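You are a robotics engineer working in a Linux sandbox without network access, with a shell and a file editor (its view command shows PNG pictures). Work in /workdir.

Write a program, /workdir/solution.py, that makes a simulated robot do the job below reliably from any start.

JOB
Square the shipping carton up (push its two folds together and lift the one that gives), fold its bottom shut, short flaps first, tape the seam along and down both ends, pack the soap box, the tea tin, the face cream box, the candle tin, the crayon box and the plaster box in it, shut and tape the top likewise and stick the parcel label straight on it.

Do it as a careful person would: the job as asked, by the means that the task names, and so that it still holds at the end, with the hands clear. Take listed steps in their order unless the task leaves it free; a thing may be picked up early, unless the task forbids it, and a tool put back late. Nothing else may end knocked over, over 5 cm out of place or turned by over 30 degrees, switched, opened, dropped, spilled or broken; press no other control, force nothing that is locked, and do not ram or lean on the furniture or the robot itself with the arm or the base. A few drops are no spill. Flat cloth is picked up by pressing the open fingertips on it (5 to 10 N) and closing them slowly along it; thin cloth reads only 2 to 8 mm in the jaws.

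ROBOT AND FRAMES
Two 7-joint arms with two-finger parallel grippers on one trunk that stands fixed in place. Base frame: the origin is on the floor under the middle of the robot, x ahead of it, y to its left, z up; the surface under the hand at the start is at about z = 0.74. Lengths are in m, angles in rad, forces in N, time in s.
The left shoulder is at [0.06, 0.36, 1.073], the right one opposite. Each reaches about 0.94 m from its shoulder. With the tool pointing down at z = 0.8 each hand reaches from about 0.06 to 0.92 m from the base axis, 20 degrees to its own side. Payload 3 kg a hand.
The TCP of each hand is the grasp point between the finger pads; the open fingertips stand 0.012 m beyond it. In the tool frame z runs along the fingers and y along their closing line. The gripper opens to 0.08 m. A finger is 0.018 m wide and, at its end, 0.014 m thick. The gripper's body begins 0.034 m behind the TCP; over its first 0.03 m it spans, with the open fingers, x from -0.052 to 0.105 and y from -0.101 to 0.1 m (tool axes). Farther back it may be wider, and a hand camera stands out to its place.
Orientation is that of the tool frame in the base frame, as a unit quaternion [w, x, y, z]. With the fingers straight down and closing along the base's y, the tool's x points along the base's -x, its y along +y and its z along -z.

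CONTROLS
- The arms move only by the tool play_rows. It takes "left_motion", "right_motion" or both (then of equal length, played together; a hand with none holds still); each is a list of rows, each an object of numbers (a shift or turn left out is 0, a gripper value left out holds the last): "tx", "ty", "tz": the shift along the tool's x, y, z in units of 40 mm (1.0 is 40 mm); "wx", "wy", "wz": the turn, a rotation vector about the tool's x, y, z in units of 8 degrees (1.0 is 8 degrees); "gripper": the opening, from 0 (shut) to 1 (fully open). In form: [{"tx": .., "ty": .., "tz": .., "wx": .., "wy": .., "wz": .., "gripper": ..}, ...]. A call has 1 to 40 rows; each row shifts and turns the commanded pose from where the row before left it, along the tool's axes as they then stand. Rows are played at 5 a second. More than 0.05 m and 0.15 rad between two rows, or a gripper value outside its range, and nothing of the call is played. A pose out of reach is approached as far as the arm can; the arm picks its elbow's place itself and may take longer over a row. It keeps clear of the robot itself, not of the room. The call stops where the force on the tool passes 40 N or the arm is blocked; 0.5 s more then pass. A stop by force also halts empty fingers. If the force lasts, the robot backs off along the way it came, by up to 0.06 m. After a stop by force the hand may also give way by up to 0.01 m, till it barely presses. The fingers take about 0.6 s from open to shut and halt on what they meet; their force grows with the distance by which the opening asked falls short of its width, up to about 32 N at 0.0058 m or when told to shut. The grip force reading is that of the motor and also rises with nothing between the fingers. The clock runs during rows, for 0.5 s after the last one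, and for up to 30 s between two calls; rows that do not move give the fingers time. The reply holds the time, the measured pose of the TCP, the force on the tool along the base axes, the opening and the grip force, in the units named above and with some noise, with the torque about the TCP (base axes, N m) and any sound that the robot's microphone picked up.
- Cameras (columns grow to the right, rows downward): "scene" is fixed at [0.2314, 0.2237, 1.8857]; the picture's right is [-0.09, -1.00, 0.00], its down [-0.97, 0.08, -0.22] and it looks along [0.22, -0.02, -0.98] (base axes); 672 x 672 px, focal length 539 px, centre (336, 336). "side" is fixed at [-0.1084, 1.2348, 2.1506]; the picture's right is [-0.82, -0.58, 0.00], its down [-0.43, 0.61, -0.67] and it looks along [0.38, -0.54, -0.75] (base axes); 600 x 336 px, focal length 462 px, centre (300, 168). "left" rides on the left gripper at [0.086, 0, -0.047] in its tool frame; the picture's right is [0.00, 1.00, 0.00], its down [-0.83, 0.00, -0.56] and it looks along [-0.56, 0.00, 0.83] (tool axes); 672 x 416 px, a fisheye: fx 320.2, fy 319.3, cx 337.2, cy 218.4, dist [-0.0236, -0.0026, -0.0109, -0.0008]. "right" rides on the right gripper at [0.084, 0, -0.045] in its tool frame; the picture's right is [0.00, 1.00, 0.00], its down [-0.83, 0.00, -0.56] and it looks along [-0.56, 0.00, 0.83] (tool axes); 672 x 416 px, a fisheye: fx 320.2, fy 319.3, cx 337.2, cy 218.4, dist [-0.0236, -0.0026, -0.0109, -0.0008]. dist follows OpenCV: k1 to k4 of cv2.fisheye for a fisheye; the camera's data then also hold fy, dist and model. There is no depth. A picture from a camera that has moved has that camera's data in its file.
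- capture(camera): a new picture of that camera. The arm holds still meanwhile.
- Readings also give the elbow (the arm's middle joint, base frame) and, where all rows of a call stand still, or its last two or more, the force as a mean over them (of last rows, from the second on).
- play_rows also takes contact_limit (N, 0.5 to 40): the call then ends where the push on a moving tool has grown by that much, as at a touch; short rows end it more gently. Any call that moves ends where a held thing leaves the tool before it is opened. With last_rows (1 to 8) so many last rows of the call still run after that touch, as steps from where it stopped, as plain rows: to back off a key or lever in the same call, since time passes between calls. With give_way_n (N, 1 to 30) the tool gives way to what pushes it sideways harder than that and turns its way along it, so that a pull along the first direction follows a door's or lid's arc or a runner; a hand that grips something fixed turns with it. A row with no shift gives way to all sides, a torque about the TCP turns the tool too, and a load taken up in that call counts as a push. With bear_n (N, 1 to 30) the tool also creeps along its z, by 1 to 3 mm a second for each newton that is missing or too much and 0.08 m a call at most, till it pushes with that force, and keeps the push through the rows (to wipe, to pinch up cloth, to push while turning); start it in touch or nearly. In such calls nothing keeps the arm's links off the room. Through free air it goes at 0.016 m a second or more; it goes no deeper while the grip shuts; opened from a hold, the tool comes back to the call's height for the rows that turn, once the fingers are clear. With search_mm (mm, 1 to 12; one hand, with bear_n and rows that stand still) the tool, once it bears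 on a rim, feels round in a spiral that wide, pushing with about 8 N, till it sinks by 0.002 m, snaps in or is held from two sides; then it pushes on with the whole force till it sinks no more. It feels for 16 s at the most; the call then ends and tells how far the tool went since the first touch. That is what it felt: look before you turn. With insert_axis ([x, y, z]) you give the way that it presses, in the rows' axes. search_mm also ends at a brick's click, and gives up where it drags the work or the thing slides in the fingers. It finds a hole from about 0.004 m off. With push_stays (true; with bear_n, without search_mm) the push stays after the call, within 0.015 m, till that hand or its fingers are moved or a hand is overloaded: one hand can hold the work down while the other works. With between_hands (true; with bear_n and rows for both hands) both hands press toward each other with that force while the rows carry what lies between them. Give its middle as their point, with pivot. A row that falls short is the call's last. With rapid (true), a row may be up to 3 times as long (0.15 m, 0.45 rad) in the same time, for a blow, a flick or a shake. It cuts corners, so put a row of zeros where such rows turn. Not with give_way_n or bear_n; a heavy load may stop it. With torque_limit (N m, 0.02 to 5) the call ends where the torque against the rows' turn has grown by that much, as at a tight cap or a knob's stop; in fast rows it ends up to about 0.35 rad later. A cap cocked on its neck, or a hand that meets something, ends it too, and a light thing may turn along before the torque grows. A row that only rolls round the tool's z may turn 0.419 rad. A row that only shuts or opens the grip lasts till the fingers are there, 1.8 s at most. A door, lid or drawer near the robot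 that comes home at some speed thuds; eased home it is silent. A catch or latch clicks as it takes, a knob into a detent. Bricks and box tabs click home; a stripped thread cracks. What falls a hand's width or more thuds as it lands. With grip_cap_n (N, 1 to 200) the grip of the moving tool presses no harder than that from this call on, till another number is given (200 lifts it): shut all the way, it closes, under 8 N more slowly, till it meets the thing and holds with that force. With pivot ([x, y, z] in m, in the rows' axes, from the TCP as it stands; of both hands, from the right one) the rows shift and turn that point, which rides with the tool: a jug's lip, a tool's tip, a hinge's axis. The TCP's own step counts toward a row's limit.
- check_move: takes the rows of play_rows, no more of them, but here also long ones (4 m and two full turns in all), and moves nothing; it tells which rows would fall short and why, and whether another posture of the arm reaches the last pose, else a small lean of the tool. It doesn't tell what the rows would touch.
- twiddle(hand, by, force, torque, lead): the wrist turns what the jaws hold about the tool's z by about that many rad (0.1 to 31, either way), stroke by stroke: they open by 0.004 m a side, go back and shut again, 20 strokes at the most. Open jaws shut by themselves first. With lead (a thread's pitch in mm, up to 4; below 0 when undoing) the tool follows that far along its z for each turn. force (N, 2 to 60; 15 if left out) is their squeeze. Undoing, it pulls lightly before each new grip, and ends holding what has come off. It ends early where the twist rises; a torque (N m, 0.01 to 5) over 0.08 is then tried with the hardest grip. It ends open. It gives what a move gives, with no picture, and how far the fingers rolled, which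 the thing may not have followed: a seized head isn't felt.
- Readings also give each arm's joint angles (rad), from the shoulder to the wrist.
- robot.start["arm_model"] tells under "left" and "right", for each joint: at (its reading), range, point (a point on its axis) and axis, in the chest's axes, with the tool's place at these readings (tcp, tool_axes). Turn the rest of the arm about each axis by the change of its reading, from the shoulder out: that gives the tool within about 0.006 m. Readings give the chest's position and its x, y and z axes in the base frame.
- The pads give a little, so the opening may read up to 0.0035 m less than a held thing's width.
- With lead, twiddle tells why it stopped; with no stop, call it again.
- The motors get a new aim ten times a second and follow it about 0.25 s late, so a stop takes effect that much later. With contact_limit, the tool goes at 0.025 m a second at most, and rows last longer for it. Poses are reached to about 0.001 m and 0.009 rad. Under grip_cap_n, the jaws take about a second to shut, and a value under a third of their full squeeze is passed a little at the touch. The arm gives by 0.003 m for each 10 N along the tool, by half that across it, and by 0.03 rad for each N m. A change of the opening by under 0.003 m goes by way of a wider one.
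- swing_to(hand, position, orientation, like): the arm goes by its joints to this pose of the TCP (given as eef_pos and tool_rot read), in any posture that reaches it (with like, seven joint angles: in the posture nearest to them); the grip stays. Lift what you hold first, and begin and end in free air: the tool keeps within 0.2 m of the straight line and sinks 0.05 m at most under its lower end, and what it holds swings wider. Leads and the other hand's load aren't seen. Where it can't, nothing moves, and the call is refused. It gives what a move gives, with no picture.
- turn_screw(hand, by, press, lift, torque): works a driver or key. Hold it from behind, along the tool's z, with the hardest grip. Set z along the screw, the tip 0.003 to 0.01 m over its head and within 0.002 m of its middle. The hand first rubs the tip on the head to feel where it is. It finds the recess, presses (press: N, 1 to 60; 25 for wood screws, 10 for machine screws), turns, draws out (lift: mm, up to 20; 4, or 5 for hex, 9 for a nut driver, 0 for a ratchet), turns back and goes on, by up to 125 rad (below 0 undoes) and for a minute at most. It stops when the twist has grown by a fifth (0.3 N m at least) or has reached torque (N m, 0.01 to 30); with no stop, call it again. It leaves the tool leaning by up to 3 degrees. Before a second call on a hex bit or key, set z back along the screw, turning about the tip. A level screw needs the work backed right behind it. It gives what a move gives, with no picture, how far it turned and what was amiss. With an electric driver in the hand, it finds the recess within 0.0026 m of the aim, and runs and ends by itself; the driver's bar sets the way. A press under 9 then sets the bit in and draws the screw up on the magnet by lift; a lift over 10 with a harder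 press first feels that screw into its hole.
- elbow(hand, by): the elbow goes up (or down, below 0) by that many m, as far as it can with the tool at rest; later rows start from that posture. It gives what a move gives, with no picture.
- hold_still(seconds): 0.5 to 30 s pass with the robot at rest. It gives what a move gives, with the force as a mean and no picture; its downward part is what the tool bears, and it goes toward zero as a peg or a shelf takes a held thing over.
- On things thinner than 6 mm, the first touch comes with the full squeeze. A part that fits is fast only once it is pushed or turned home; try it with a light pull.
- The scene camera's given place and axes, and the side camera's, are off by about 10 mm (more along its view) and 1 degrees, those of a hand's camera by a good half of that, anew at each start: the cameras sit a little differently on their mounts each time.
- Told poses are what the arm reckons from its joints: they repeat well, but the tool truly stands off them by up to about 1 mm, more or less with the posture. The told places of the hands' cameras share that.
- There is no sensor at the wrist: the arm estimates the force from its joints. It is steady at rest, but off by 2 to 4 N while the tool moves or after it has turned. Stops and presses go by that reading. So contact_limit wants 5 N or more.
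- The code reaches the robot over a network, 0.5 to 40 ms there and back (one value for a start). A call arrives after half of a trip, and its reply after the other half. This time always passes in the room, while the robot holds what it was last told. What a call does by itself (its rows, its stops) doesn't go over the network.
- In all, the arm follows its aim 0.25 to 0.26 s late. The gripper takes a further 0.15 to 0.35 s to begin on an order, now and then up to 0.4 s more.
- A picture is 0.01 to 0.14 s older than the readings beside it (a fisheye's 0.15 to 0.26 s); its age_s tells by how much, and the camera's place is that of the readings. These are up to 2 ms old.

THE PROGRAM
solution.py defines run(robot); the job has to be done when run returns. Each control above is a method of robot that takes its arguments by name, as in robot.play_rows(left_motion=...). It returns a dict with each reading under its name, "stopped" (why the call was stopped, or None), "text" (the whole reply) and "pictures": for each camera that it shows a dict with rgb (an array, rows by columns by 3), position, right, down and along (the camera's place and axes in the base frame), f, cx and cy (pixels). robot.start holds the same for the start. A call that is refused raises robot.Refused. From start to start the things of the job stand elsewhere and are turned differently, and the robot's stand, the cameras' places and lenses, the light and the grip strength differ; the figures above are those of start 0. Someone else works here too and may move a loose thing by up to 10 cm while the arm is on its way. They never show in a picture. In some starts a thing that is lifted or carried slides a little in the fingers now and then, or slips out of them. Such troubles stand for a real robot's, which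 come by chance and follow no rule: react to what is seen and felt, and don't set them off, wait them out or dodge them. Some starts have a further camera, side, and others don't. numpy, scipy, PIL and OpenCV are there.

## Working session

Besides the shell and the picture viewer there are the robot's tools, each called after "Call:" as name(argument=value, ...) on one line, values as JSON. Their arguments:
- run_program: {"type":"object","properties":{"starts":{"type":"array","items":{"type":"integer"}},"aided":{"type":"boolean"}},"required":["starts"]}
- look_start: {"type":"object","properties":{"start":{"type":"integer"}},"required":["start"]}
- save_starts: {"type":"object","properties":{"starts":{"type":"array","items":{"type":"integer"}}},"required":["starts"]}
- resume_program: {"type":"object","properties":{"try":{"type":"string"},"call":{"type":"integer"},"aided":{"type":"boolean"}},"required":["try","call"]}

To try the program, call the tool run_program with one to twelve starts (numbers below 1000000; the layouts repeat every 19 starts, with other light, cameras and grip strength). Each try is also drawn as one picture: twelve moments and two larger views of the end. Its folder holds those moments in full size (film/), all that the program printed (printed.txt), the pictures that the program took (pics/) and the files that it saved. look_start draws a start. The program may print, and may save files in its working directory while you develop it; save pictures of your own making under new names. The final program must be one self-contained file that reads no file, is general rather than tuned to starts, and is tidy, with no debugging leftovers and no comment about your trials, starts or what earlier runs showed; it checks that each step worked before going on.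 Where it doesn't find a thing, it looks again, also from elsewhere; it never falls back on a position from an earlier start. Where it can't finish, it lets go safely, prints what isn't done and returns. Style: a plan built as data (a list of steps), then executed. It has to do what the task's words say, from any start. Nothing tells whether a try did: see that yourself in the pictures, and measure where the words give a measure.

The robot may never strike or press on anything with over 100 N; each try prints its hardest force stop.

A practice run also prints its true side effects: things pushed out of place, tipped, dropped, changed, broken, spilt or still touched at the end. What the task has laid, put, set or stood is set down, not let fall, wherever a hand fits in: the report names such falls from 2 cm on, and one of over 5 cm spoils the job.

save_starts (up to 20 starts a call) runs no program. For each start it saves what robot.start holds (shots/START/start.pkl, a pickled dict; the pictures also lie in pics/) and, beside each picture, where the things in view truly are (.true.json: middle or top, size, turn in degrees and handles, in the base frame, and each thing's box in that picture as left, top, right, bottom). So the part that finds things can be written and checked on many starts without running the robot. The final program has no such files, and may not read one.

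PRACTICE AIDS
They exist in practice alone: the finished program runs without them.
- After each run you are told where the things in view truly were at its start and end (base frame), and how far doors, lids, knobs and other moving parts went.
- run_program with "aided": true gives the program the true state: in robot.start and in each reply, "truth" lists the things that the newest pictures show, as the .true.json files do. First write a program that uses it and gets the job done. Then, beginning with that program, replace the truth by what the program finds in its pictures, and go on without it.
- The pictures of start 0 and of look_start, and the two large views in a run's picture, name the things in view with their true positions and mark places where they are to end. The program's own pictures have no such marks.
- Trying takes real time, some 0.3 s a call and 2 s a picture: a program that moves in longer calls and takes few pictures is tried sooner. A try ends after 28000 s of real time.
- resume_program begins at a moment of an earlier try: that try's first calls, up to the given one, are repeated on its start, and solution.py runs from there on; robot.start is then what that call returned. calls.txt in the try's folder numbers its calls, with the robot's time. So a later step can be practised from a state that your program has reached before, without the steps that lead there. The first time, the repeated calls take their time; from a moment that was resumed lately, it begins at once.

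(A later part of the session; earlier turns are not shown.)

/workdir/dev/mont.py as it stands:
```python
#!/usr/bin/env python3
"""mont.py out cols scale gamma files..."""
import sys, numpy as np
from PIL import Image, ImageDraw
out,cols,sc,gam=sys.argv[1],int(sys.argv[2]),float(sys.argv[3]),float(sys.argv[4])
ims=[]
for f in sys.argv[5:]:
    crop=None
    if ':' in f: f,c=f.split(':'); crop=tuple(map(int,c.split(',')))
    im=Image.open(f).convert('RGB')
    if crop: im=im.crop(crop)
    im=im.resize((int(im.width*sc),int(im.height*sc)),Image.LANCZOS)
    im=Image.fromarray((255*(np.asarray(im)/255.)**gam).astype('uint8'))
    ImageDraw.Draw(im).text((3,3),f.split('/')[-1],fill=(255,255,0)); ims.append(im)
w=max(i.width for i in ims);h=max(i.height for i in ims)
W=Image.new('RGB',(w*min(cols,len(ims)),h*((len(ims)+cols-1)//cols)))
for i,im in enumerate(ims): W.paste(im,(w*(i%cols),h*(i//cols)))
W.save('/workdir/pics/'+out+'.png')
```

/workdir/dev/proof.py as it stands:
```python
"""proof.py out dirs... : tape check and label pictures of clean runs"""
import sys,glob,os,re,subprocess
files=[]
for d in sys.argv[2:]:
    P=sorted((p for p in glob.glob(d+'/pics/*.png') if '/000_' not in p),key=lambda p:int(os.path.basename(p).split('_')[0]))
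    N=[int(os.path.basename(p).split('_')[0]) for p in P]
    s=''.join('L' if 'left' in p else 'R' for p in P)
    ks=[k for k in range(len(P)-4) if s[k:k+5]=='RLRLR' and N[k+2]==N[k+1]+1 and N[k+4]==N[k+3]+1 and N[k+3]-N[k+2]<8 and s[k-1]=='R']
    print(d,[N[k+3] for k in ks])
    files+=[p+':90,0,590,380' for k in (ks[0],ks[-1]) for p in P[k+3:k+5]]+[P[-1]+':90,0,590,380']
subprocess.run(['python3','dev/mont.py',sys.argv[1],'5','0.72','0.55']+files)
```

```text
start 1040: the program ran to its end; ended at 848 s after 525 calls; force stops 0; side effects: none; picture: runs/091_start1040/film.png
truly, at the start (base frame, m): shipping carton middle [0.533, 0.26, 0.742], turned -90.0 degrees; soap box middle [0.626, 0.625, 0.758], turned -125.0 degrees; shipping carton inside top [0.488, 0.26, 0.828], turned -90.0 degrees; tea tin middle [0.565, 0.546, 0.765], turned -108.0 degrees; face cream box middle [0.504, 0.467, 0.765], turned -132.0 degrees; candle tin middle [0.558, 0.677, 0.761], turned -163.0 degrees; crayon box middle [0.497, 0.598, 0.754], turned -130.0 degrees; plaster box middle [0.436, 0.519, 0.757], turned -124.0 degrees; parcel label middle [0.582, -0.28, 0.815], turned -90.0 degrees; picking tray middle [0.531, 0.572, 0.747], turned -128.0 degrees; shipping carton left bottom flap middle [0.443, 0.295, 0.749], turned to 0.0 degrees (shut 90.0, open 0.0); shipping carton back bottom flap middle [0.439, 0.09, 0.752], turned to 0.0 degrees (shut 90.0, open 0.0); shipping carton back wall middle [0.533, 0.09, 0.752], turned to 178.0 degrees (shut 90.0, open 0.0); shipping carton left wall middle [0.533, 0.295, 0.749], turned to 2.0 degrees (shut 90.0, open 0.0); shipping carton right bottom flap middle [0.443, 0.055, 0.745], turned to -0.0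 degrees (shut 90.0, open 0.0); shipping carton front bottom flap middle [0.439, 0.26, 0.742], turned to 0.0 degrees (shut 90.0, open 0.0)
truly, at the end (base frame, m): shipping carton middle [0.485, 0.19, 0.792], turned 8.0 degrees; shipping carton inside top [0.497, 0.104, 0.748], turned 8.0 degrees; tea tin middle [0.573, 0.155, 0.768], turned -90.0 degrees; face cream box middle [0.402, 0.131, 0.768], turned -96.0 degrees; crayon box middle [0.41, 0.055, 0.757], turned -83.0 degrees; plaster box middle [0.5, 0.065, 0.756], turned -83.0 degrees; parcel label middle [0.493, 0.062, 0.845], turned -82.0 degrees; shipping carton front top flap middle [0.491, 0.148, 0.843], turned to 90.1 degrees (shut 90.0, open 0.0); shipping carton left top flap middle [0.42, 0.094, 0.839], turned to 89.9 degrees (shut 90.0, open 0.0); shipping carton back top flap middle [0.505, 0.061, 0.843], turned to 90.1 degrees (shut 90.0, open 0.0); shipping carton left wall middle [0.377, 0.087, 0.792], turned to 89.5 degrees (shut 90.0, open 0.0); shipping carton back wall middle [0.511, 0.019, 0.792], turned to 90.5 degrees (shut 90.0, open 0.0); shipping carton right top flap middle [0.576, 0.115, 0.839], turned to 89.9 degrees (shut 90.0, open 0.0); shipping carton left bottom flap middle [0.42, 0.094, 0.745], turned to 89.7 degrees (shut 90.0, open 0.0); shipping carton front bottom flap middle [0.491, 0.148, 0.742], turned to 90.0 degrees (shut 90.0, open 0.0); shipping carton back bottom flap middle [0.505, 0.061, 0.742], turned to 90.0 degrees (shut 90.0, open 0.0)
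truly, parts that move: shipping carton left bottom flap turns from 90 (shut) to 0 (open) degrees: 0 at the start, 0 to 127.5 on the way, 89.7 at the end; shipping carton back bottom flap turns from 90 (shut) to 0 (open) degrees: 0 at the start, -1.1 to 90.3 on the way, 90 at the end; shipping carton back wall turns from 90 (shut) to 0 (open) degrees: 178 at the start, 45 to 178 on the way, 90.5 at the end; shipping carton left wall turns from 90 (shut) to 0 (open) degrees: 2 at the start, 2 to 100.9 on the way, 89.5 at the end; shipping carton right bottom flap turns from 90 (shut) to 0 (open) degrees: -0 at the start, -0 to 123.9 on the way, 89.8 at the end; shipping carton front bottom flap turns from 90 (shut) to 0 (open) degrees: 0 at the start, -1.1 to 90.3 on the way, 90 at the end; shipping carton back top flap turns from 90 (shut) to 0 (open) degrees: 0 at the start, -86.3 to 90.3 on the way, 90.1 at the end; shipping carton left top flap turns from 90 (shut) to 0 (open) degrees: 0 at the start, -89.2 to 114.7 on the way, 89.9 at the end
The parcel is packed, taped and labelled.

start 1041: the program ran to its end; ended at 847 s after 533 calls; force stops 1, the hardest at 40 N; side effects: none; picture: runs/091_start1041/film.png
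truly, at the start (base frame, m): shipping carton middle [0.521, 0.142, 0.742], turned -74.0 degrees; soap box middle [0.526, 0.513, 0.758], turned -15.0 degrees; shipping carton inside top [0.478, 0.13, 0.828], turned -74.0 degrees; tea tin middle [0.621, 0.482, 0.765], turned 2.0 degrees; face cream box middle [0.715, 0.45, 0.765], turned -22.0 degrees; candle tin middle [0.499, 0.432, 0.761], turned -53.0 degrees; crayon box middle [0.593, 0.4, 0.754], turned -20.0 degrees; plaster box middle [0.688, 0.369, 0.757], turned -14.0 degrees; parcel label middle [0.532, -0.429, 0.815], turned -83.0 degrees; shipping carton back bottom flap middle [0.476, -0.047, 0.752], turned to 0.0 degrees (shut 90.0, open 0.0); shipping carton back wall middle [0.566, -0.022, 0.752], turned to 178.0 degrees (shut 90.0, open 0.0); shipping carton front bottom flap middle [0.431, 0.117, 0.742], turned to 0.0 degrees (shut 90.0, open 0.0); shipping carton left bottom flap middle [0.425, 0.151, 0.749], turned to 0.0 degrees (shut 90.0, open 0.0); blue tape gun middle [0.526, -0.254, 0.769], turned 1.0 degrees; shipping carton left wall middle [0.512, 0.176, 0.749], turned to 2.0 degrees (shut 90.0, open 0.0); shipping carton back top flap middle [0.657, 0.003, 0.752], turned to 0.0 degrees (shut 90.0, open 0.0)
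truly, at the end (base frame, m): shipping carton middle [0.382, 0.222, 0.792], turned 13.0 degrees; shipping carton inside top [0.401, 0.137, 0.748], turned 13.0 degrees; tea tin middle [0.48, 0.196, 0.768], turned 2.0 degrees; face cream box middle [0.308, 0.158, 0.768], turned -2.0 degrees; crayon box middle [0.324, 0.078, 0.757], turned -68.0 degrees; plaster box middle [0.41, 0.103, 0.756], turned -78.0 degrees; parcel label middle [0.408, 0.098, 0.845], turned -76.0 degrees; shipping carton front top flap middle [0.391, 0.18, 0.843], turned to 90.1 degrees (shut 90.0, open 0.0); shipping carton left top flap middle [0.326, 0.121, 0.839], turned to 89.9 degrees (shut 90.0, open 0.0); shipping carton back top flap middle [0.414, 0.095, 0.843], turned to 90.2 degrees (shut 90.0, open 0.0); shipping carton right top flap middle [0.479, 0.154, 0.839], turned to 89.9 degrees (shut 90.0, open 0.0); shipping carton back wall middle [0.423, 0.053, 0.792], turned to 91.2 degrees (shut 90.0, open 0.0); shipping carton left wall middle [0.284, 0.11, 0.792], turned to 88.7 degrees (shut 90.0, open 0.0); shipping carton right wall middle [0.521, 0.164, 0.792], turned to 88.7 degrees (shut 90.0, open 0.0); shipping carton left bottom flap middle [0.326, 0.121, 0.745], turned to 89.7 degrees (shut 90.0, open 0.0); shipping carton front bottom flap middle [0.391, 0.18, 0.742], turned to 90.0 degrees (shut 90.0, open 0.0)
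truly, parts that move: shipping carton back bottom flap turns from 90 (shut) to 0 (open) degrees: 0 at the start, -1.4 to 90.3 on the way, 90 at the end; shipping carton back wall turns from 90 (shut) to 0 (open) degrees: 178 at the start, 45 to 178 on the way, 91.2 at the end; shipping carton front bottom flap turns from 90 (shut) to 0 (open) degrees: 0 at the start, -1.4 to 90.3 on the way, 90 at the end; shipping carton left bottom flap turns from 90 (shut) to 0 (open) degrees: 0 at the start, 0 to 128.3 on the way, 89.7 at the end; shipping carton left wall turns from 90 (shut) to 0 (open) degrees: 2 at the start, 2 to 135 on the way, 88.7 at the end; shipping carton back top flap turns from 90 (shut) to 0 (open) degrees: 0 at the start, -86.6 to 90.3 on the way, 90.2 at the end; shipping carton left top flap turns from 90 (shut) to 0 (open) degrees: 0 at the start, -90.1 to 113.5 on the way, 89.9 at the end; shipping carton right bottom flap turns from 90 (shut) to 0 (open) degrees: -0 at the start, -0 to 123.1 on the way, 89.7 at the end
The parcel is packed, taped and labelled.

start 1042: the program ran to its end; ended at 940 s after 566 calls; force stops 0; side effects: none; picture: runs/091_start1042/film.png
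truly, at the start (base frame, m): shipping carton middle [0.383, 0.131, 0.742], turned -74.0 degrees; soap box middle [0.592, 0.394, 0.758], turned 171.0 degrees; shipping carton inside top [0.34, 0.119, 0.828], turned -74.0 degrees; tea tin middle [0.495, 0.415, 0.765], turned -172.0 degrees; face cream box middle [0.397, 0.436, 0.765], turned 164.0 degrees; candle tin middle [0.611, 0.478, 0.761], turned 133.0 degrees; crayon box middle [0.513, 0.499, 0.754], turned 166.0 degrees; plaster box middle [0.416, 0.52, 0.757], turned 172.0 degrees; parcel label middle [0.496, -0.378, 0.815], turned -83.0 degrees; picking tray middle [0.504, 0.457, 0.747], turned 168.0 degrees; shipping carton back wall middle [0.429, -0.032, 0.752], turned to 178.0 degrees (shut 90.0, open 0.0); shipping carton back top flap middle [0.52, -0.007, 0.752], turned to 0.0 degrees (shut 90.0, open 0.0); shipping carton back bottom flap middle [0.339, -0.058, 0.752], turned to 0.0 degrees (shut 90.0, open 0.0); shipping carton left wall middle [0.374, 0.165, 0.749], turned to 2.0 degrees (shut 90.0, open 0.0); shipping carton front top flap middle [0.474, 0.157, 0.742], turned to 0.0 degrees (shut 90.0, open 0.0); shipping carton front bottom flap middle [0.293, 0.106, 0.742], turned to 0.0 degrees (shut 90.0, open 0.0)
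truly, at the end (base frame, m): shipping carton middle [0.359, 0.231, 0.792], turned 16.0 degrees; soap box middle [0.476, 0.135, 0.761], turned 103.0 degrees; shipping carton inside top [0.383, 0.148, 0.748], turned 16.0 degrees; tea tin middle [0.456, 0.209, 0.768], turned -164.0 degrees; face cream box middle [0.286, 0.16, 0.768], turned 93.0 degrees; candle tin middle [0.37, 0.184, 0.76], turned 134.0 degrees; crayon box middle [0.309, 0.083, 0.757], turned 116.0 degrees; plaster box middle [0.392, 0.11, 0.756], turned 106.0 degrees; parcel label middle [0.391, 0.111, 0.845], turned -74.0 degrees; shipping carton front top flap middle [0.371, 0.19, 0.843], turned to 90.1 degrees (shut 90.0, open 0.0); shipping carton left top flap middle [0.308, 0.126, 0.839], turned to 89.9 degrees (shut 90.0, open 0.0); shipping carton back top flap middle [0.396, 0.106, 0.843], turned to 90.2 degrees (shut 90.0, open 0.0); shipping carton right top flap middle [0.459, 0.17, 0.839], turned to 89.9 degrees (shut 90.0, open 0.0); shipping carton left wall middle [0.266, 0.114, 0.792], turned to 89.9 degrees (shut 90.0, open 0.0); shipping carton back wall middle [0.407, 0.065, 0.792], turned to 90.1 degrees (shut 90.0, open 0.0); shipping carton right wall middle [0.501, 0.181, 0.792], turned to 89.9 degrees (shut 90.0, open 0.0)
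truly, parts that move: shipping carton back wall turns from 90 (shut) to 0 (open) degrees: 178 at the start, 45 to 178 on the way, 90.1 at the end; shipping carton back top flap turns from 90 (shut) to 0 (open) degrees: 0 at the start, -86.1 to 90.3 on the way, 90.2 at the end; shipping carton back bottom flap turns from 90 (shut) to 0 (open) degrees: 0 at the start, -1.4 to 90.3 on the way, 90 at the end; shipping carton left wall turns from 90 (shut) to 0 (open) degrees: 2 at the start, 2 to 135 on the way, 89.9 at the end; shipping carton front top flap turns from 90 (shut) to 0 (open) degrees: 0 at the start, -87.4 to 90.3 on the way, 90.1 at the end; shipping carton front bottom flap turns from 90 (shut) to 0 (open) degrees: 0 at the start, -2.5 to 90.3 on the way, 90 at the end; shipping carton left top flap turns from 90 (shut) to 0 (open) degrees: 0 at the start, -88.9 to 114.4 on the way, 89.9 at the end; shipping carton right top flap turns from 90 (shut) to 0 (open) degrees: -0 at the start, -90.5 to 120.8 on the way, 89.9 at the end
The parcel is packed, taped and labelled.

start 1043: the program ran to its end; ended at 825 s after 514 calls; force stops 0; side effects: none; picture: runs/091_start1043/film.png
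truly, at the start (base frame, m): shipping carton middle [0.579, 0.1, 0.742], turned -69.0 degrees; soap box middle [0.603, 0.444, 0.758], turned 36.0 degrees; shipping carton inside top [0.537, 0.084, 0.828], turned -69.0 degrees; tea tin middle [0.687, 0.498, 0.765], turned 53.0 degrees; face cream box middle [0.771, 0.552, 0.765], turned 29.0 degrees; candle tin middle [0.649, 0.372, 0.761], turned -2.0 degrees; crayon box middle [0.734, 0.426, 0.754], turned 31.0 degrees; plaster box middle [0.818, 0.48, 0.757], turned 37.0 degrees; parcel label middle [0.675, -0.432, 0.815], turned -85.0 degrees; shipping carton back bottom flap middle [0.552, -0.093, 0.752], turned to 0.0 degrees (shut 90.0, open 0.0); shipping carton back wall middle [0.64, -0.059, 0.752], turned to 178.0 degrees (shut 90.0, open 0.0); shipping carton front bottom flap middle [0.491, 0.066, 0.742], turned to 0.0 degrees (shut 90.0, open 0.0); shipping carton back top flap middle [0.727, -0.025, 0.752], turned to 0.0 degrees (shut 90.0, open 0.0); shipping carton left bottom flap middle [0.482, 0.1, 0.749], turned to 0.0 degrees (shut 90.0, open 0.0); shipping carton left wall middle [0.566, 0.132, 0.749], turned to 2.0 degrees (shut 90.0, open 0.0); shipping carton front top flap middle [0.666, 0.133, 0.742], turned to 0.0 degrees (shut 90.0, open 0.0)
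truly, at the end (base frame, m): shipping carton middle [0.578, 0.118, 0.792], turned -8.0 degrees; soap box middle [0.649, -0.015, 0.761], turned 81.0 degrees; shipping carton inside top [0.567, 0.032, 0.748], turned -8.0 degrees; tea tin middle [0.661, 0.063, 0.768], turned 67.0 degrees; face cream box middle [0.487, 0.085, 0.768], turned -23.0 degrees; candle tin middle [0.573, 0.072, 0.76], turned 2.0 degrees; crayon box middle [0.475, 0.011, 0.757], turned 82.0 degrees; plaster box middle [0.563, -0.002, 0.756], turned 81.0 degrees; parcel label middle [0.553, -0.011, 0.845], turned -96.0 degrees; shipping carton back top flap middle [0.564, -0.012, 0.843], turned to 90.1 degrees (shut 90.0, open 0.0); shipping carton front top flap middle [0.573, 0.075, 0.843], turned to 90.1 degrees (shut 90.0, open 0.0); shipping carton left top flap middle [0.49, 0.043, 0.839], turned to 89.8 degrees (shut 90.0, open 0.0); shipping carton back wall middle [0.558, -0.055, 0.792], turned to 91.0 degrees (shut 90.0, open 0.0); shipping carton left wall middle [0.447, 0.048, 0.792], turned to 89.0 degrees (shut 90.0, open 0.0); shipping carton right top flap middle [0.646, 0.02, 0.839], turned to 89.8 degrees (shut 90.0, open 0.0); shipping carton left bottom flap middle [0.49, 0.043, 0.745], turned to 89.7 degrees (shut 90.0, open 0.0)
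truly, parts that move: shipping carton back bottom flap turns from 90 (shut) to 0 (open) degrees: 0 at the start, -1.4 to 90.3 on the way, 90 at the end; shipping carton back wall turns from 90 (shut) to 0 (open) degrees: 178 at the start, 45 to 178 on the way, 91 at the end; shipping carton front bottom flap turns from 90 (shut) to 0 (open) degrees: 0 at the start, -1.5 to 90.3 on the way, 90 at the end; shipping carton back top flap turns from 90 (shut) to 0 (open) degrees: 0 at the start, -84.8 to 90.3 on the way, 90.1 at the end; shipping carton left bottom flap turns from 90 (shut) to 0 (open) degrees: 0 at the start, 0 to 128.6 on the way, 89.7 at the end; shipping carton left wall turns from 90 (shut) to 0 (open) degrees: 2 at the start, 2 to 135 on the way, 89 at the end; shipping carton front top flap turns from 90 (shut) to 0 (open) degrees: 0 at the start, -86.6 to 90.3 on the way, 90.1 at the end; shipping carton left top flap turns from 90 (shut) to 0 (open) degrees: 0 at the start, -90.4 to 115.2 on the way, 89.8 at the end
Trouble in the step 'press the label down': stopped (right hand): the arm was blocked (forearm on something outside); the commanded pose is now the measured one
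The parcel is packed, taped and labelled.

start 1044: the program ran to its end; ended at 890 s after 546 calls; force stops 0; side effects: none; picture: runs/091_start1044/film.png
truly, at the start (base frame, m): shipping carton middle [0.377, 0.271, 0.742], turned -3.0 degrees; soap box middle [0.645, 0.472, 0.758], turned 168.0 degrees; shipping carton inside top [0.374, 0.226, 0.828], turned -3.0 degrees; tea tin middle [0.549, 0.498, 0.765], turned -175.0 degrees; face cream box middle [0.452, 0.524, 0.765], turned 161.0 degrees; candle tin middle [0.668, 0.555, 0.761], turned 130.0 degrees; crayon box middle [0.571, 0.581, 0.754], turned 163.0 degrees; plaster box middle [0.474, 0.607, 0.757], turned 169.0 degrees; parcel label middle [0.474, -0.378, 0.815], turned -85.0 degrees; picking tray middle [0.56, 0.539, 0.747], turned 165.0 degrees; shipping carton left top flap middle [0.347, 0.363, 0.749], turned to 0.0 degrees (shut 90.0, open 0.0); shipping carton front top flap middle [0.382, 0.364, 0.742], turned to 0.0 degrees (shut 90.0, open 0.0); shipping carton back bottom flap middle [0.541, 0.167, 0.752], turned to 0.0 degrees (shut 90.0, open 0.0); blue tape gun middle [0.443, -0.157, 0.769], turned 3.0 degrees; shipping carton front bottom flap middle [0.371, 0.177, 0.742], turned to 0.0 degrees (shut 90.0, open 0.0); shipping carton left bottom flap middle [0.336, 0.183, 0.749], turned to 0.0 degrees (shut 90.0, open 0.0)
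truly, at the end (base frame, m): shipping carton middle [0.379, 0.228, 0.792], turned 15.0 degrees; shipping carton inside top [0.402, 0.144, 0.748], turned 15.0 degrees; tea tin middle [0.471, 0.206, 0.768], turned -169.0 degrees; face cream box middle [0.304, 0.161, 0.768], turned -179.0 degrees; candle tin middle [0.387, 0.181, 0.76], turned 131.0 degrees; crayon box middle [0.323, 0.085, 0.757], turned 106.0 degrees; plaster box middle [0.409, 0.109, 0.756], turned 105.0 degrees; parcel label middle [0.405, 0.099, 0.845], turned -75.0 degrees; shipping carton front top flap middle [0.39, 0.186, 0.843], turned to 90.1 degrees (shut 90.0, open 0.0); shipping carton left top flap middle [0.327, 0.124, 0.839], turned to 89.9 degrees (shut 90.0, open 0.0); shipping carton back top flap middle [0.415, 0.103, 0.843], turned to 90.1 degrees (shut 90.0, open 0.0); shipping carton right top flap middle [0.478, 0.165, 0.839], turned to 89.9 degrees (shut 90.0, open 0.0); shipping carton left wall middle [0.285, 0.112, 0.792], turned to 89.5 degrees (shut 90.0, open 0.0); shipping carton back wall middle [0.426, 0.061, 0.792], turned to 90.5 degrees (shut 90.0, open 0.0); shipping carton right wall middle [0.52, 0.177, 0.792], turned to 89.5 degrees (shut 90.0, open 0.0); shipping carton left bottom flap middle [0.327, 0.124, 0.745], turned to 89.7 degrees (shut 90.0, open 0.0)
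truly, parts that move: shipping carton left top flap turns from 90 (shut) to 0 (open) degrees: 0 at the start, -91 to 117.4 on the way, 89.9 at the end; shipping carton front top flap turns from 90 (shut) to 0 (open) degrees: 0 at the start, -87.3 to 90.3 on the way, 90.1 at the end; shipping carton back bottom flap turns from 90 (shut) to 0 (open) degrees: 0 at the start, -1.4 to 90.3 on the way, 90 at the end; shipping carton front bottom flap turns from 90 (shut) to 0 (open) degrees: 0 at the start, -1.4 to 90.3 on the way, 90 at the end; shipping carton left bottom flap turns from 90 (shut) to 0 (open) degrees: 0 at the start, 0 to 128.2 on the way, 89.7 at the end; shipping carton back top flap turns from 90 (shut) to 0 (open) degrees: 0 at the start, -86.6 to 90.3 on the way, 90.1 at the end; shipping carton left wall turns from 90 (shut) to 0 (open) degrees: 2 at the start, 2 to 135 on the way, 89.5 at the end; shipping carton back wall turns from 90 (shut) to 0 (open) degrees: 178 at the start, 45 to 178 on the way, 90.5 at the end
Trouble in the step 'make room round the flat carton': the flat carton has not followed the hands
The parcel is packed, taped and labelled.

start 1052: the program ran to its end; ended at 830 s after 513 calls; force stops 0; side effects: none; picture: runs/091_start1052/film.png
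truly, at the start (base frame, m): shipping carton middle [0.531, 0.157, 0.742], turned -74.0 degrees; soap box middle [0.704, 0.499, 0.758], turned -141.0 degrees; shipping carton inside top [0.488, 0.145, 0.828], turned -74.0 degrees; tea tin middle [0.623, 0.44, 0.765], turned -124.0 degrees; face cream box middle [0.543, 0.381, 0.765], turned -148.0 degrees; candle tin middle [0.653, 0.569, 0.761], turned -179.0 degrees; crayon box middle [0.573, 0.51, 0.754], turned -146.0 degrees; plaster box middle [0.492, 0.451, 0.757], turned -140.0 degrees; parcel label middle [0.61, -0.374, 0.815], turned -102.0 degrees; shipping carton back bottom flap middle [0.486, -0.032, 0.752], turned to 0.0 degrees (shut 90.0, open 0.0); shipping carton back wall middle [0.577, -0.007, 0.752], turned to 178.0 degrees (shut 90.0, open 0.0); shipping carton front bottom flap middle [0.441, 0.132, 0.742], turned to 0.0 degrees (shut 90.0, open 0.0); shipping carton left bottom flap middle [0.435, 0.167, 0.749], turned to 0.0 degrees (shut 90.0, open 0.0); shipping carton left wall middle [0.522, 0.191, 0.749], turned to 2.0 degrees (shut 90.0, open 0.0); shipping carton back top flap middle [0.667, 0.018, 0.752], turned to 0.0 degrees (shut 90.0, open 0.0); shipping carton front top flap middle [0.621, 0.182, 0.742], turned to 0.0 degrees (shut 90.0, open 0.0)
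truly, at the end (base frame, m): shipping carton middle [0.405, 0.214, 0.792], turned 11.0 degrees; soap box middle [0.511, 0.108, 0.761], turned -80.0 degrees; shipping carton inside top [0.421, 0.129, 0.748], turned 11.0 degrees; tea tin middle [0.498, 0.182, 0.768], turned -126.0 degrees; face cream box middle [0.325, 0.153, 0.768], turned 85.0 degrees; candle tin middle [0.411, 0.164, 0.76], turned 176.0 degrees; crayon box middle [0.337, 0.075, 0.757], turned -80.0 degrees; plaster box middle [0.425, 0.091, 0.756], turned -80.0 degrees; parcel label middle [0.427, 0.089, 0.845], turned -80.0 degrees; shipping carton front top flap middle [0.413, 0.172, 0.843], turned to 90.1 degrees (shut 90.0, open 0.0); shipping carton left top flap middle [0.344, 0.115, 0.839], turned to 89.8 degrees (shut 90.0, open 0.0); shipping carton back top flap middle [0.431, 0.086, 0.843], turned to 90.1 degrees (shut 90.0, open 0.0); shipping carton right top flap middle [0.499, 0.143, 0.839], turned to 89.8 degrees (shut 90.0, open 0.0); shipping carton back wall middle [0.438, 0.044, 0.792], turned to 90.7 degrees (shut 90.0, open 0.0); shipping carton left wall middle [0.302, 0.107, 0.792], turned to 89.3 degrees (shut 90.0, open 0.0); shipping carton right wall middle [0.542, 0.151, 0.792], turned to 89.3 degrees (shut 90.0, open 0.0)
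truly, parts that move: shipping carton back bottom flap turns from 90 (shut) to 0 (open) degrees: 0 at the start, -1.4 to 90.3 on the way, 90 at the end; shipping carton back wall turns from 90 (shut) to 0 (open) degrees: 178 at the start, 45 to 178 on the way, 90.7 at the end; shipping carton front bottom flap turns from 90 (shut) to 0 (open) degrees: 0 at the start, -2 to 90.3 on the way, 90 at the end; shipping carton left bottom flap turns from 90 (shut) to 0 (open) degrees: 0 at the start, 0 to 125.1 on the way, 89.7 at the end; shipping carton left wall turns from 90 (shut) to 0 (open) degrees: 2 at the start, 2 to 135 on the way, 89.3 at the end; shipping carton back top flap turns from 90 (shut) to 0 (open) degrees: 0 at the start, -85.9 to 90.3 on the way, 90.1 at the end; shipping carton front top flap turns from 90 (shut) to 0 (open) degrees: 0 at the start, -87.6 to 90.3 on the way, 90.1 at the end; shipping carton left top flap turns from 90 (shut) to 0 (open) degrees: 0 at the start, -89 to 115.9 on the way, 89.8 at the end
The parcel is packed, taped and labelled.
```

```bash
cd /workdir; ls runs | tail -15; python3 dev/proof.py p1 runs/091_start103[4-7]; python3 dev/proof.py p2 runs/091_start103[89] runs/091_start104[01]; python3 dev/proof.py p3 runs/091_start104[2-4] runs/091_start1052; ls -la pics/p[123].png
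```

```text
090_start1017
090_start1033
090_start26
091_start1034
091_start1035
091_start1036
091_start1037
091_start1038
091_start1039
091_start1040
091_start1041
091_start1042
091_start1043
091_start1044
091_start1052
runs/091_start1034 [179, 490]
runs/091_start1035 [178, 533]
runs/091_start1036 [180, 535]
runs/091_start1037 [183, 505]
runs/091_start1038 [178, 474]
runs/091_start1039 [202, 617]
runs/091_start1040 [186, 499]
runs/091_start1041 [198, 512]
runs/091_start1042 [235, 543]
runs/091_start1043 [486]
runs/091_start1044 [209, 528]
runs/091_start1052 [184, 496]
-rw-r--r-- 1 agent agent 2819429 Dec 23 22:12 pics/p1.png
-rw-r--r-- 1 agent agent 2832895 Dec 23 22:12 pics/p2.png
-rw-r--r-- 1 agent agent 2529065 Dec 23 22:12 pics/p3.png
```

View /workdir/pics/p1.png

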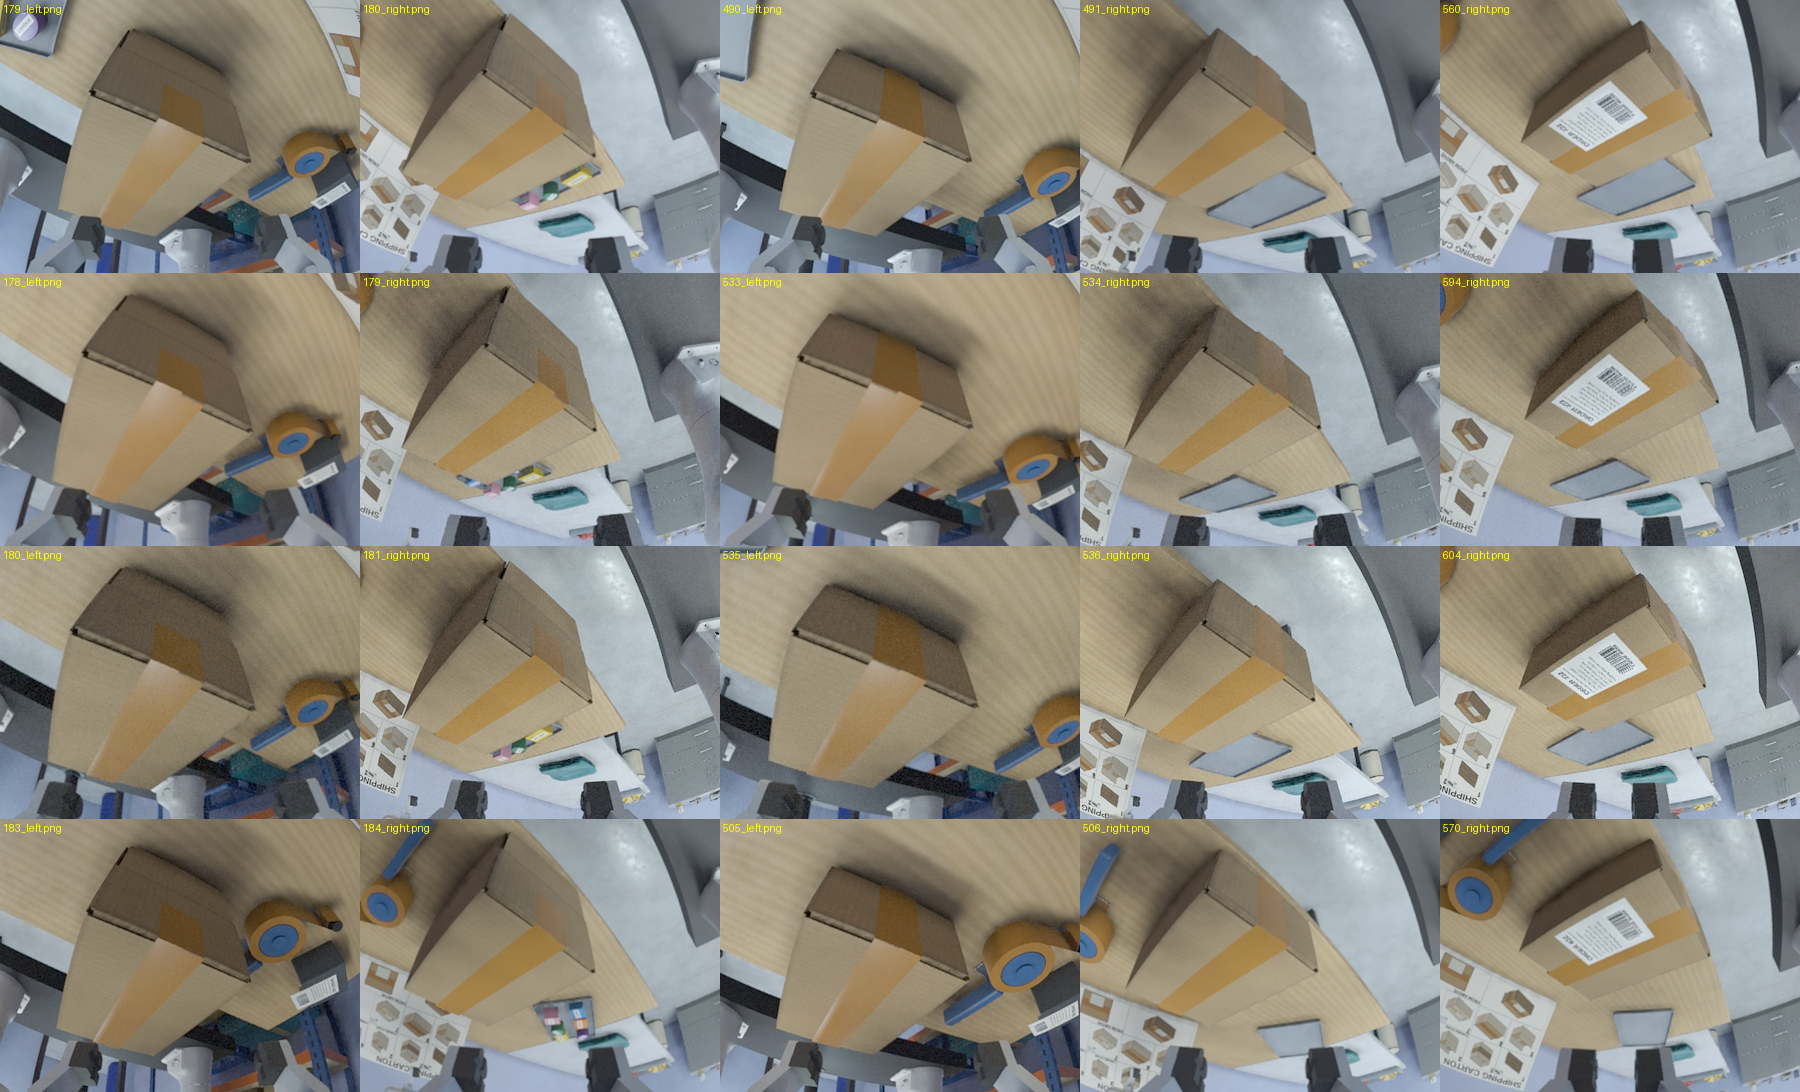

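View /workdir/pics/p2.png

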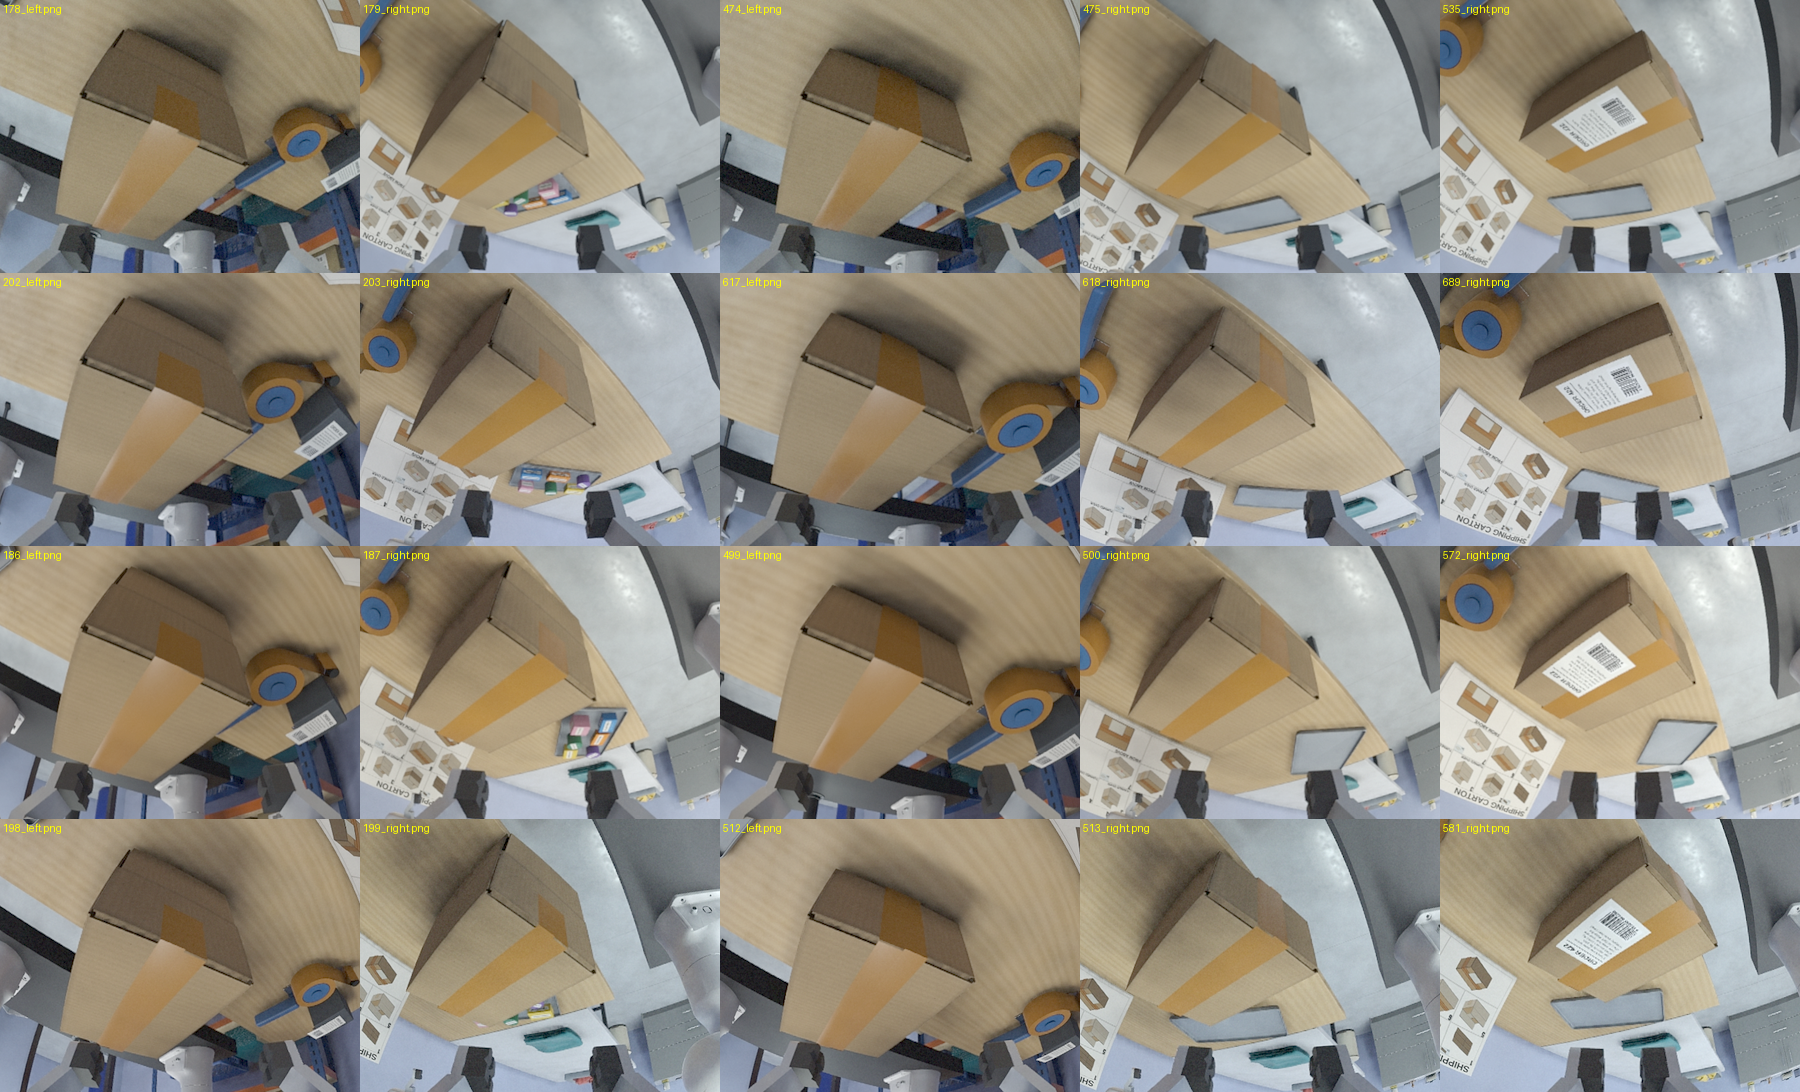

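View /workdir/pics/p3.png

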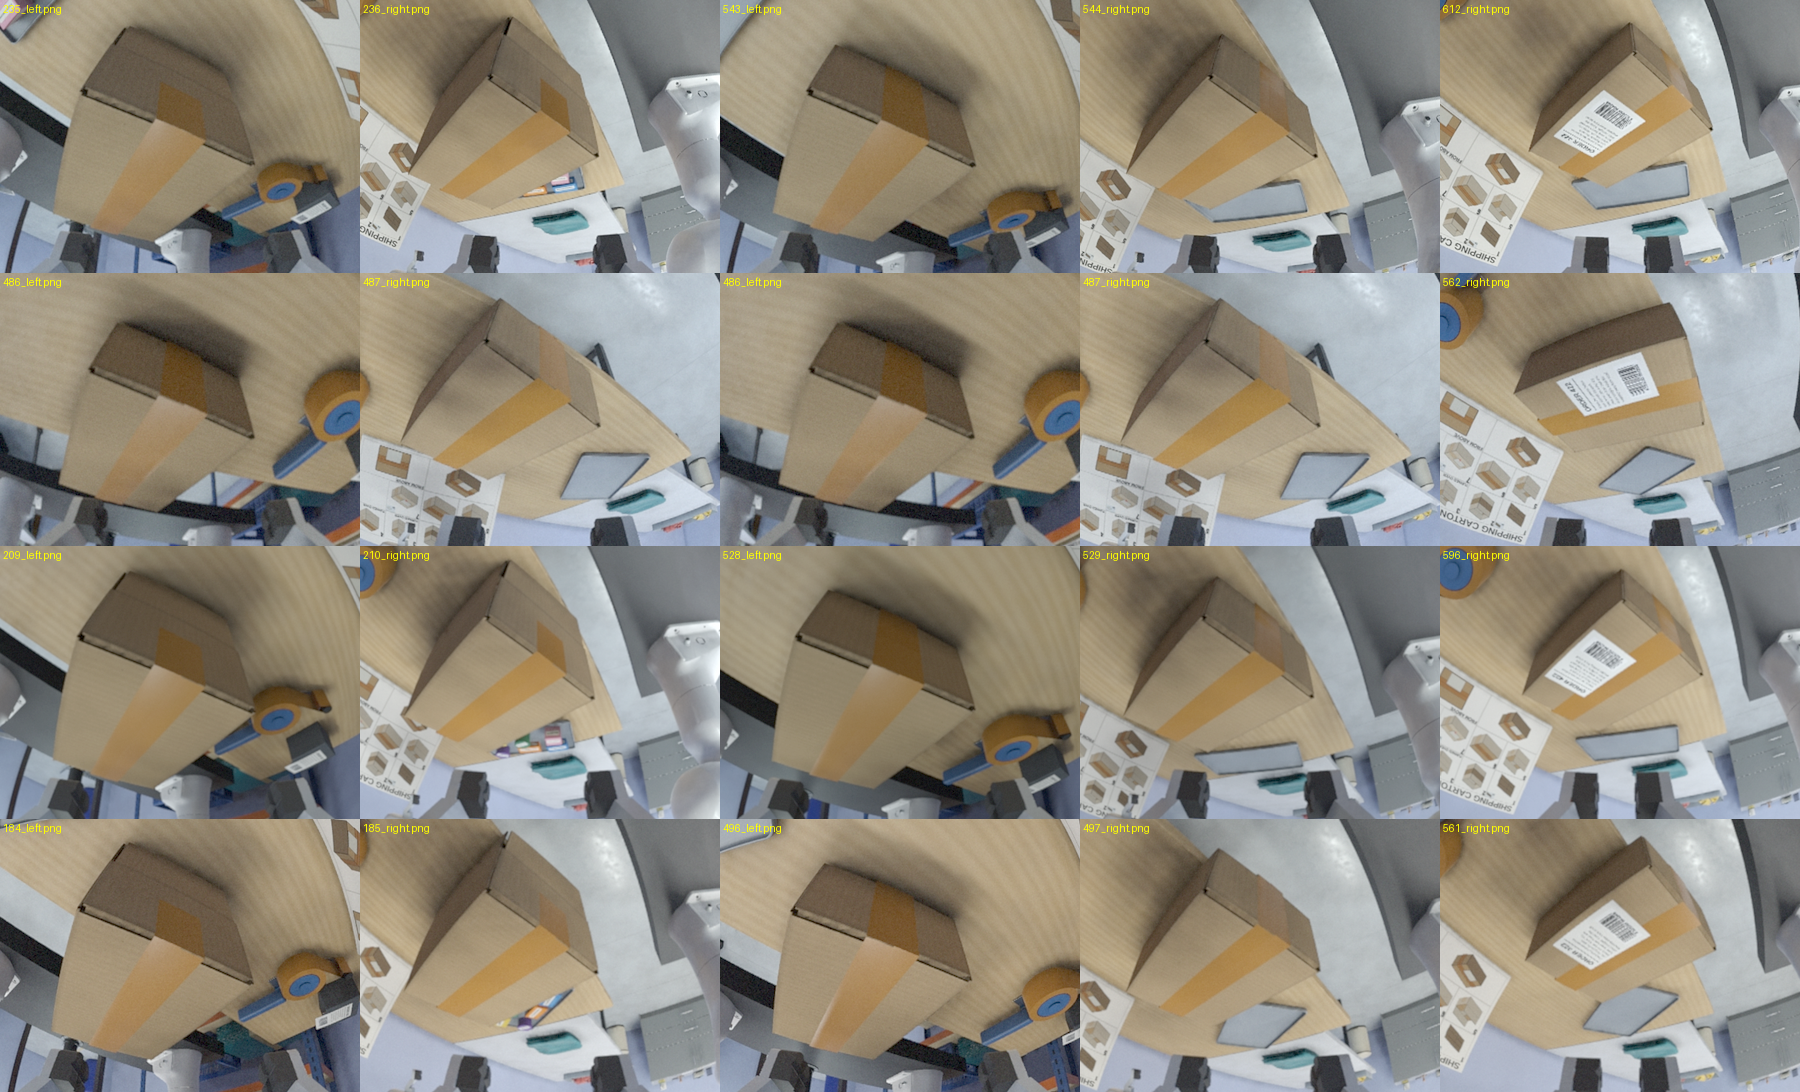

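```bash
cd /workdir; cat dev/proof.py; for s in 1039 1041 1043; do echo == $s; cat runs/091_start$s/printed.txt; done; ls runs/091_start1043; ls runs/091_start1043/pics | grep png | tr '\n' ' '
```

```text
"""proof.py out dirs... : tape check and label pictures of clean runs"""
import sys,glob,os,re,subprocess
files=[]
for d in sys.argv[2:]:
    P=sorted((p for p in glob.glob(d+'/pics/*.png') if '/000_' not in p),key=lambda p:int(os.path.basename(p).split('_')[0]))
    N=[int(os.path.basename(p).split('_')[0]) for p in P]
    s=''.join('L' if 'left' in p else 'R' for p in P)
    ks=[k for k in range(len(P)-4) if s[k:k+5]=='RLRLR' and N[k+2]==N[k+1]+1 and N[k+4]==N[k+3]+1 and N[k+3]-N[k+2]<8 and s[k-1]=='R']
    print(d,[N[k+3] for k in ks])
    files+=[p+':90,0,590,380' for k in (ks[0],ks[-1]) for p in P[k+3:k+5]]+[P[-1]+':90,0,590,380']
subprocess.run(['python3','dev/mont.py',sys.argv[1],'5','0.72','0.55']+files)
== 1039
Trouble in the step 'pack the plaster box': stopped in row 7 (left hand): the held thing left the tool; the commanded pose is now the measured one
Trouble in the step 'pack the plaster box': the plaster box is not between the fingers
The parcel is packed, taped and labelled.
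== 1041
The parcel is packed, taped and labelled.
== 1043
Trouble in the step 'press the label down': stopped (right hand): the arm was blocked (forearm on something outside); the commanded pose is now the measured one
The parcel is packed, taped and labelled.
calls.txt
film
film.png
pics
printed.txt
solution.py
000_left.png 000_right.png 000_scene.png 000_side.png 003_left.png 004_right.png 010_left.png 011_right.png 015_left.png 016_right.png 019_left.png 020_right.png 024_left.png 025_right.png 029_left.png 030_right.png 039_left.png 040_right.png 062_left.png 063_right.png 075_left.png 076_right.png 087_left.png 088_right.png 097_left.png 098_right.png 123_right.png 126_right.png 168_right.png 171_left.png 172_right.png 180_left.png 181_right.png 191_left.png 192_right.png 202_left.png 203_right.png 213_left.png 214_right.png 221_left.png 222_right.png 230_left.png 231_right.png 234_left.png 240_left.png 245_right.png 258_left.png 261_left.png 266_left.png 272_right.png 284_left.png 290_left.png 295_left.png 300_right.png 313_left.png 316_left.png 321_left.png 326_right.png 335_left.png 340_left.png 345_left.png 351_right.png 363_left.png 366_left.png 374_left.png 379_right.png 387_left.png 397_left.png 398_right.png 405_left.png 406_right.png 414_left.png 415_right.png 434_right.png 437_right.png 476_right.png 482_left.png 483_right.png 486_left.png 487_right.png 490_right.png 500_left.png 511_left.png 530_left.png 531_right.png 558_left.png 559_right.png 561_left.png 562_right.png 
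```

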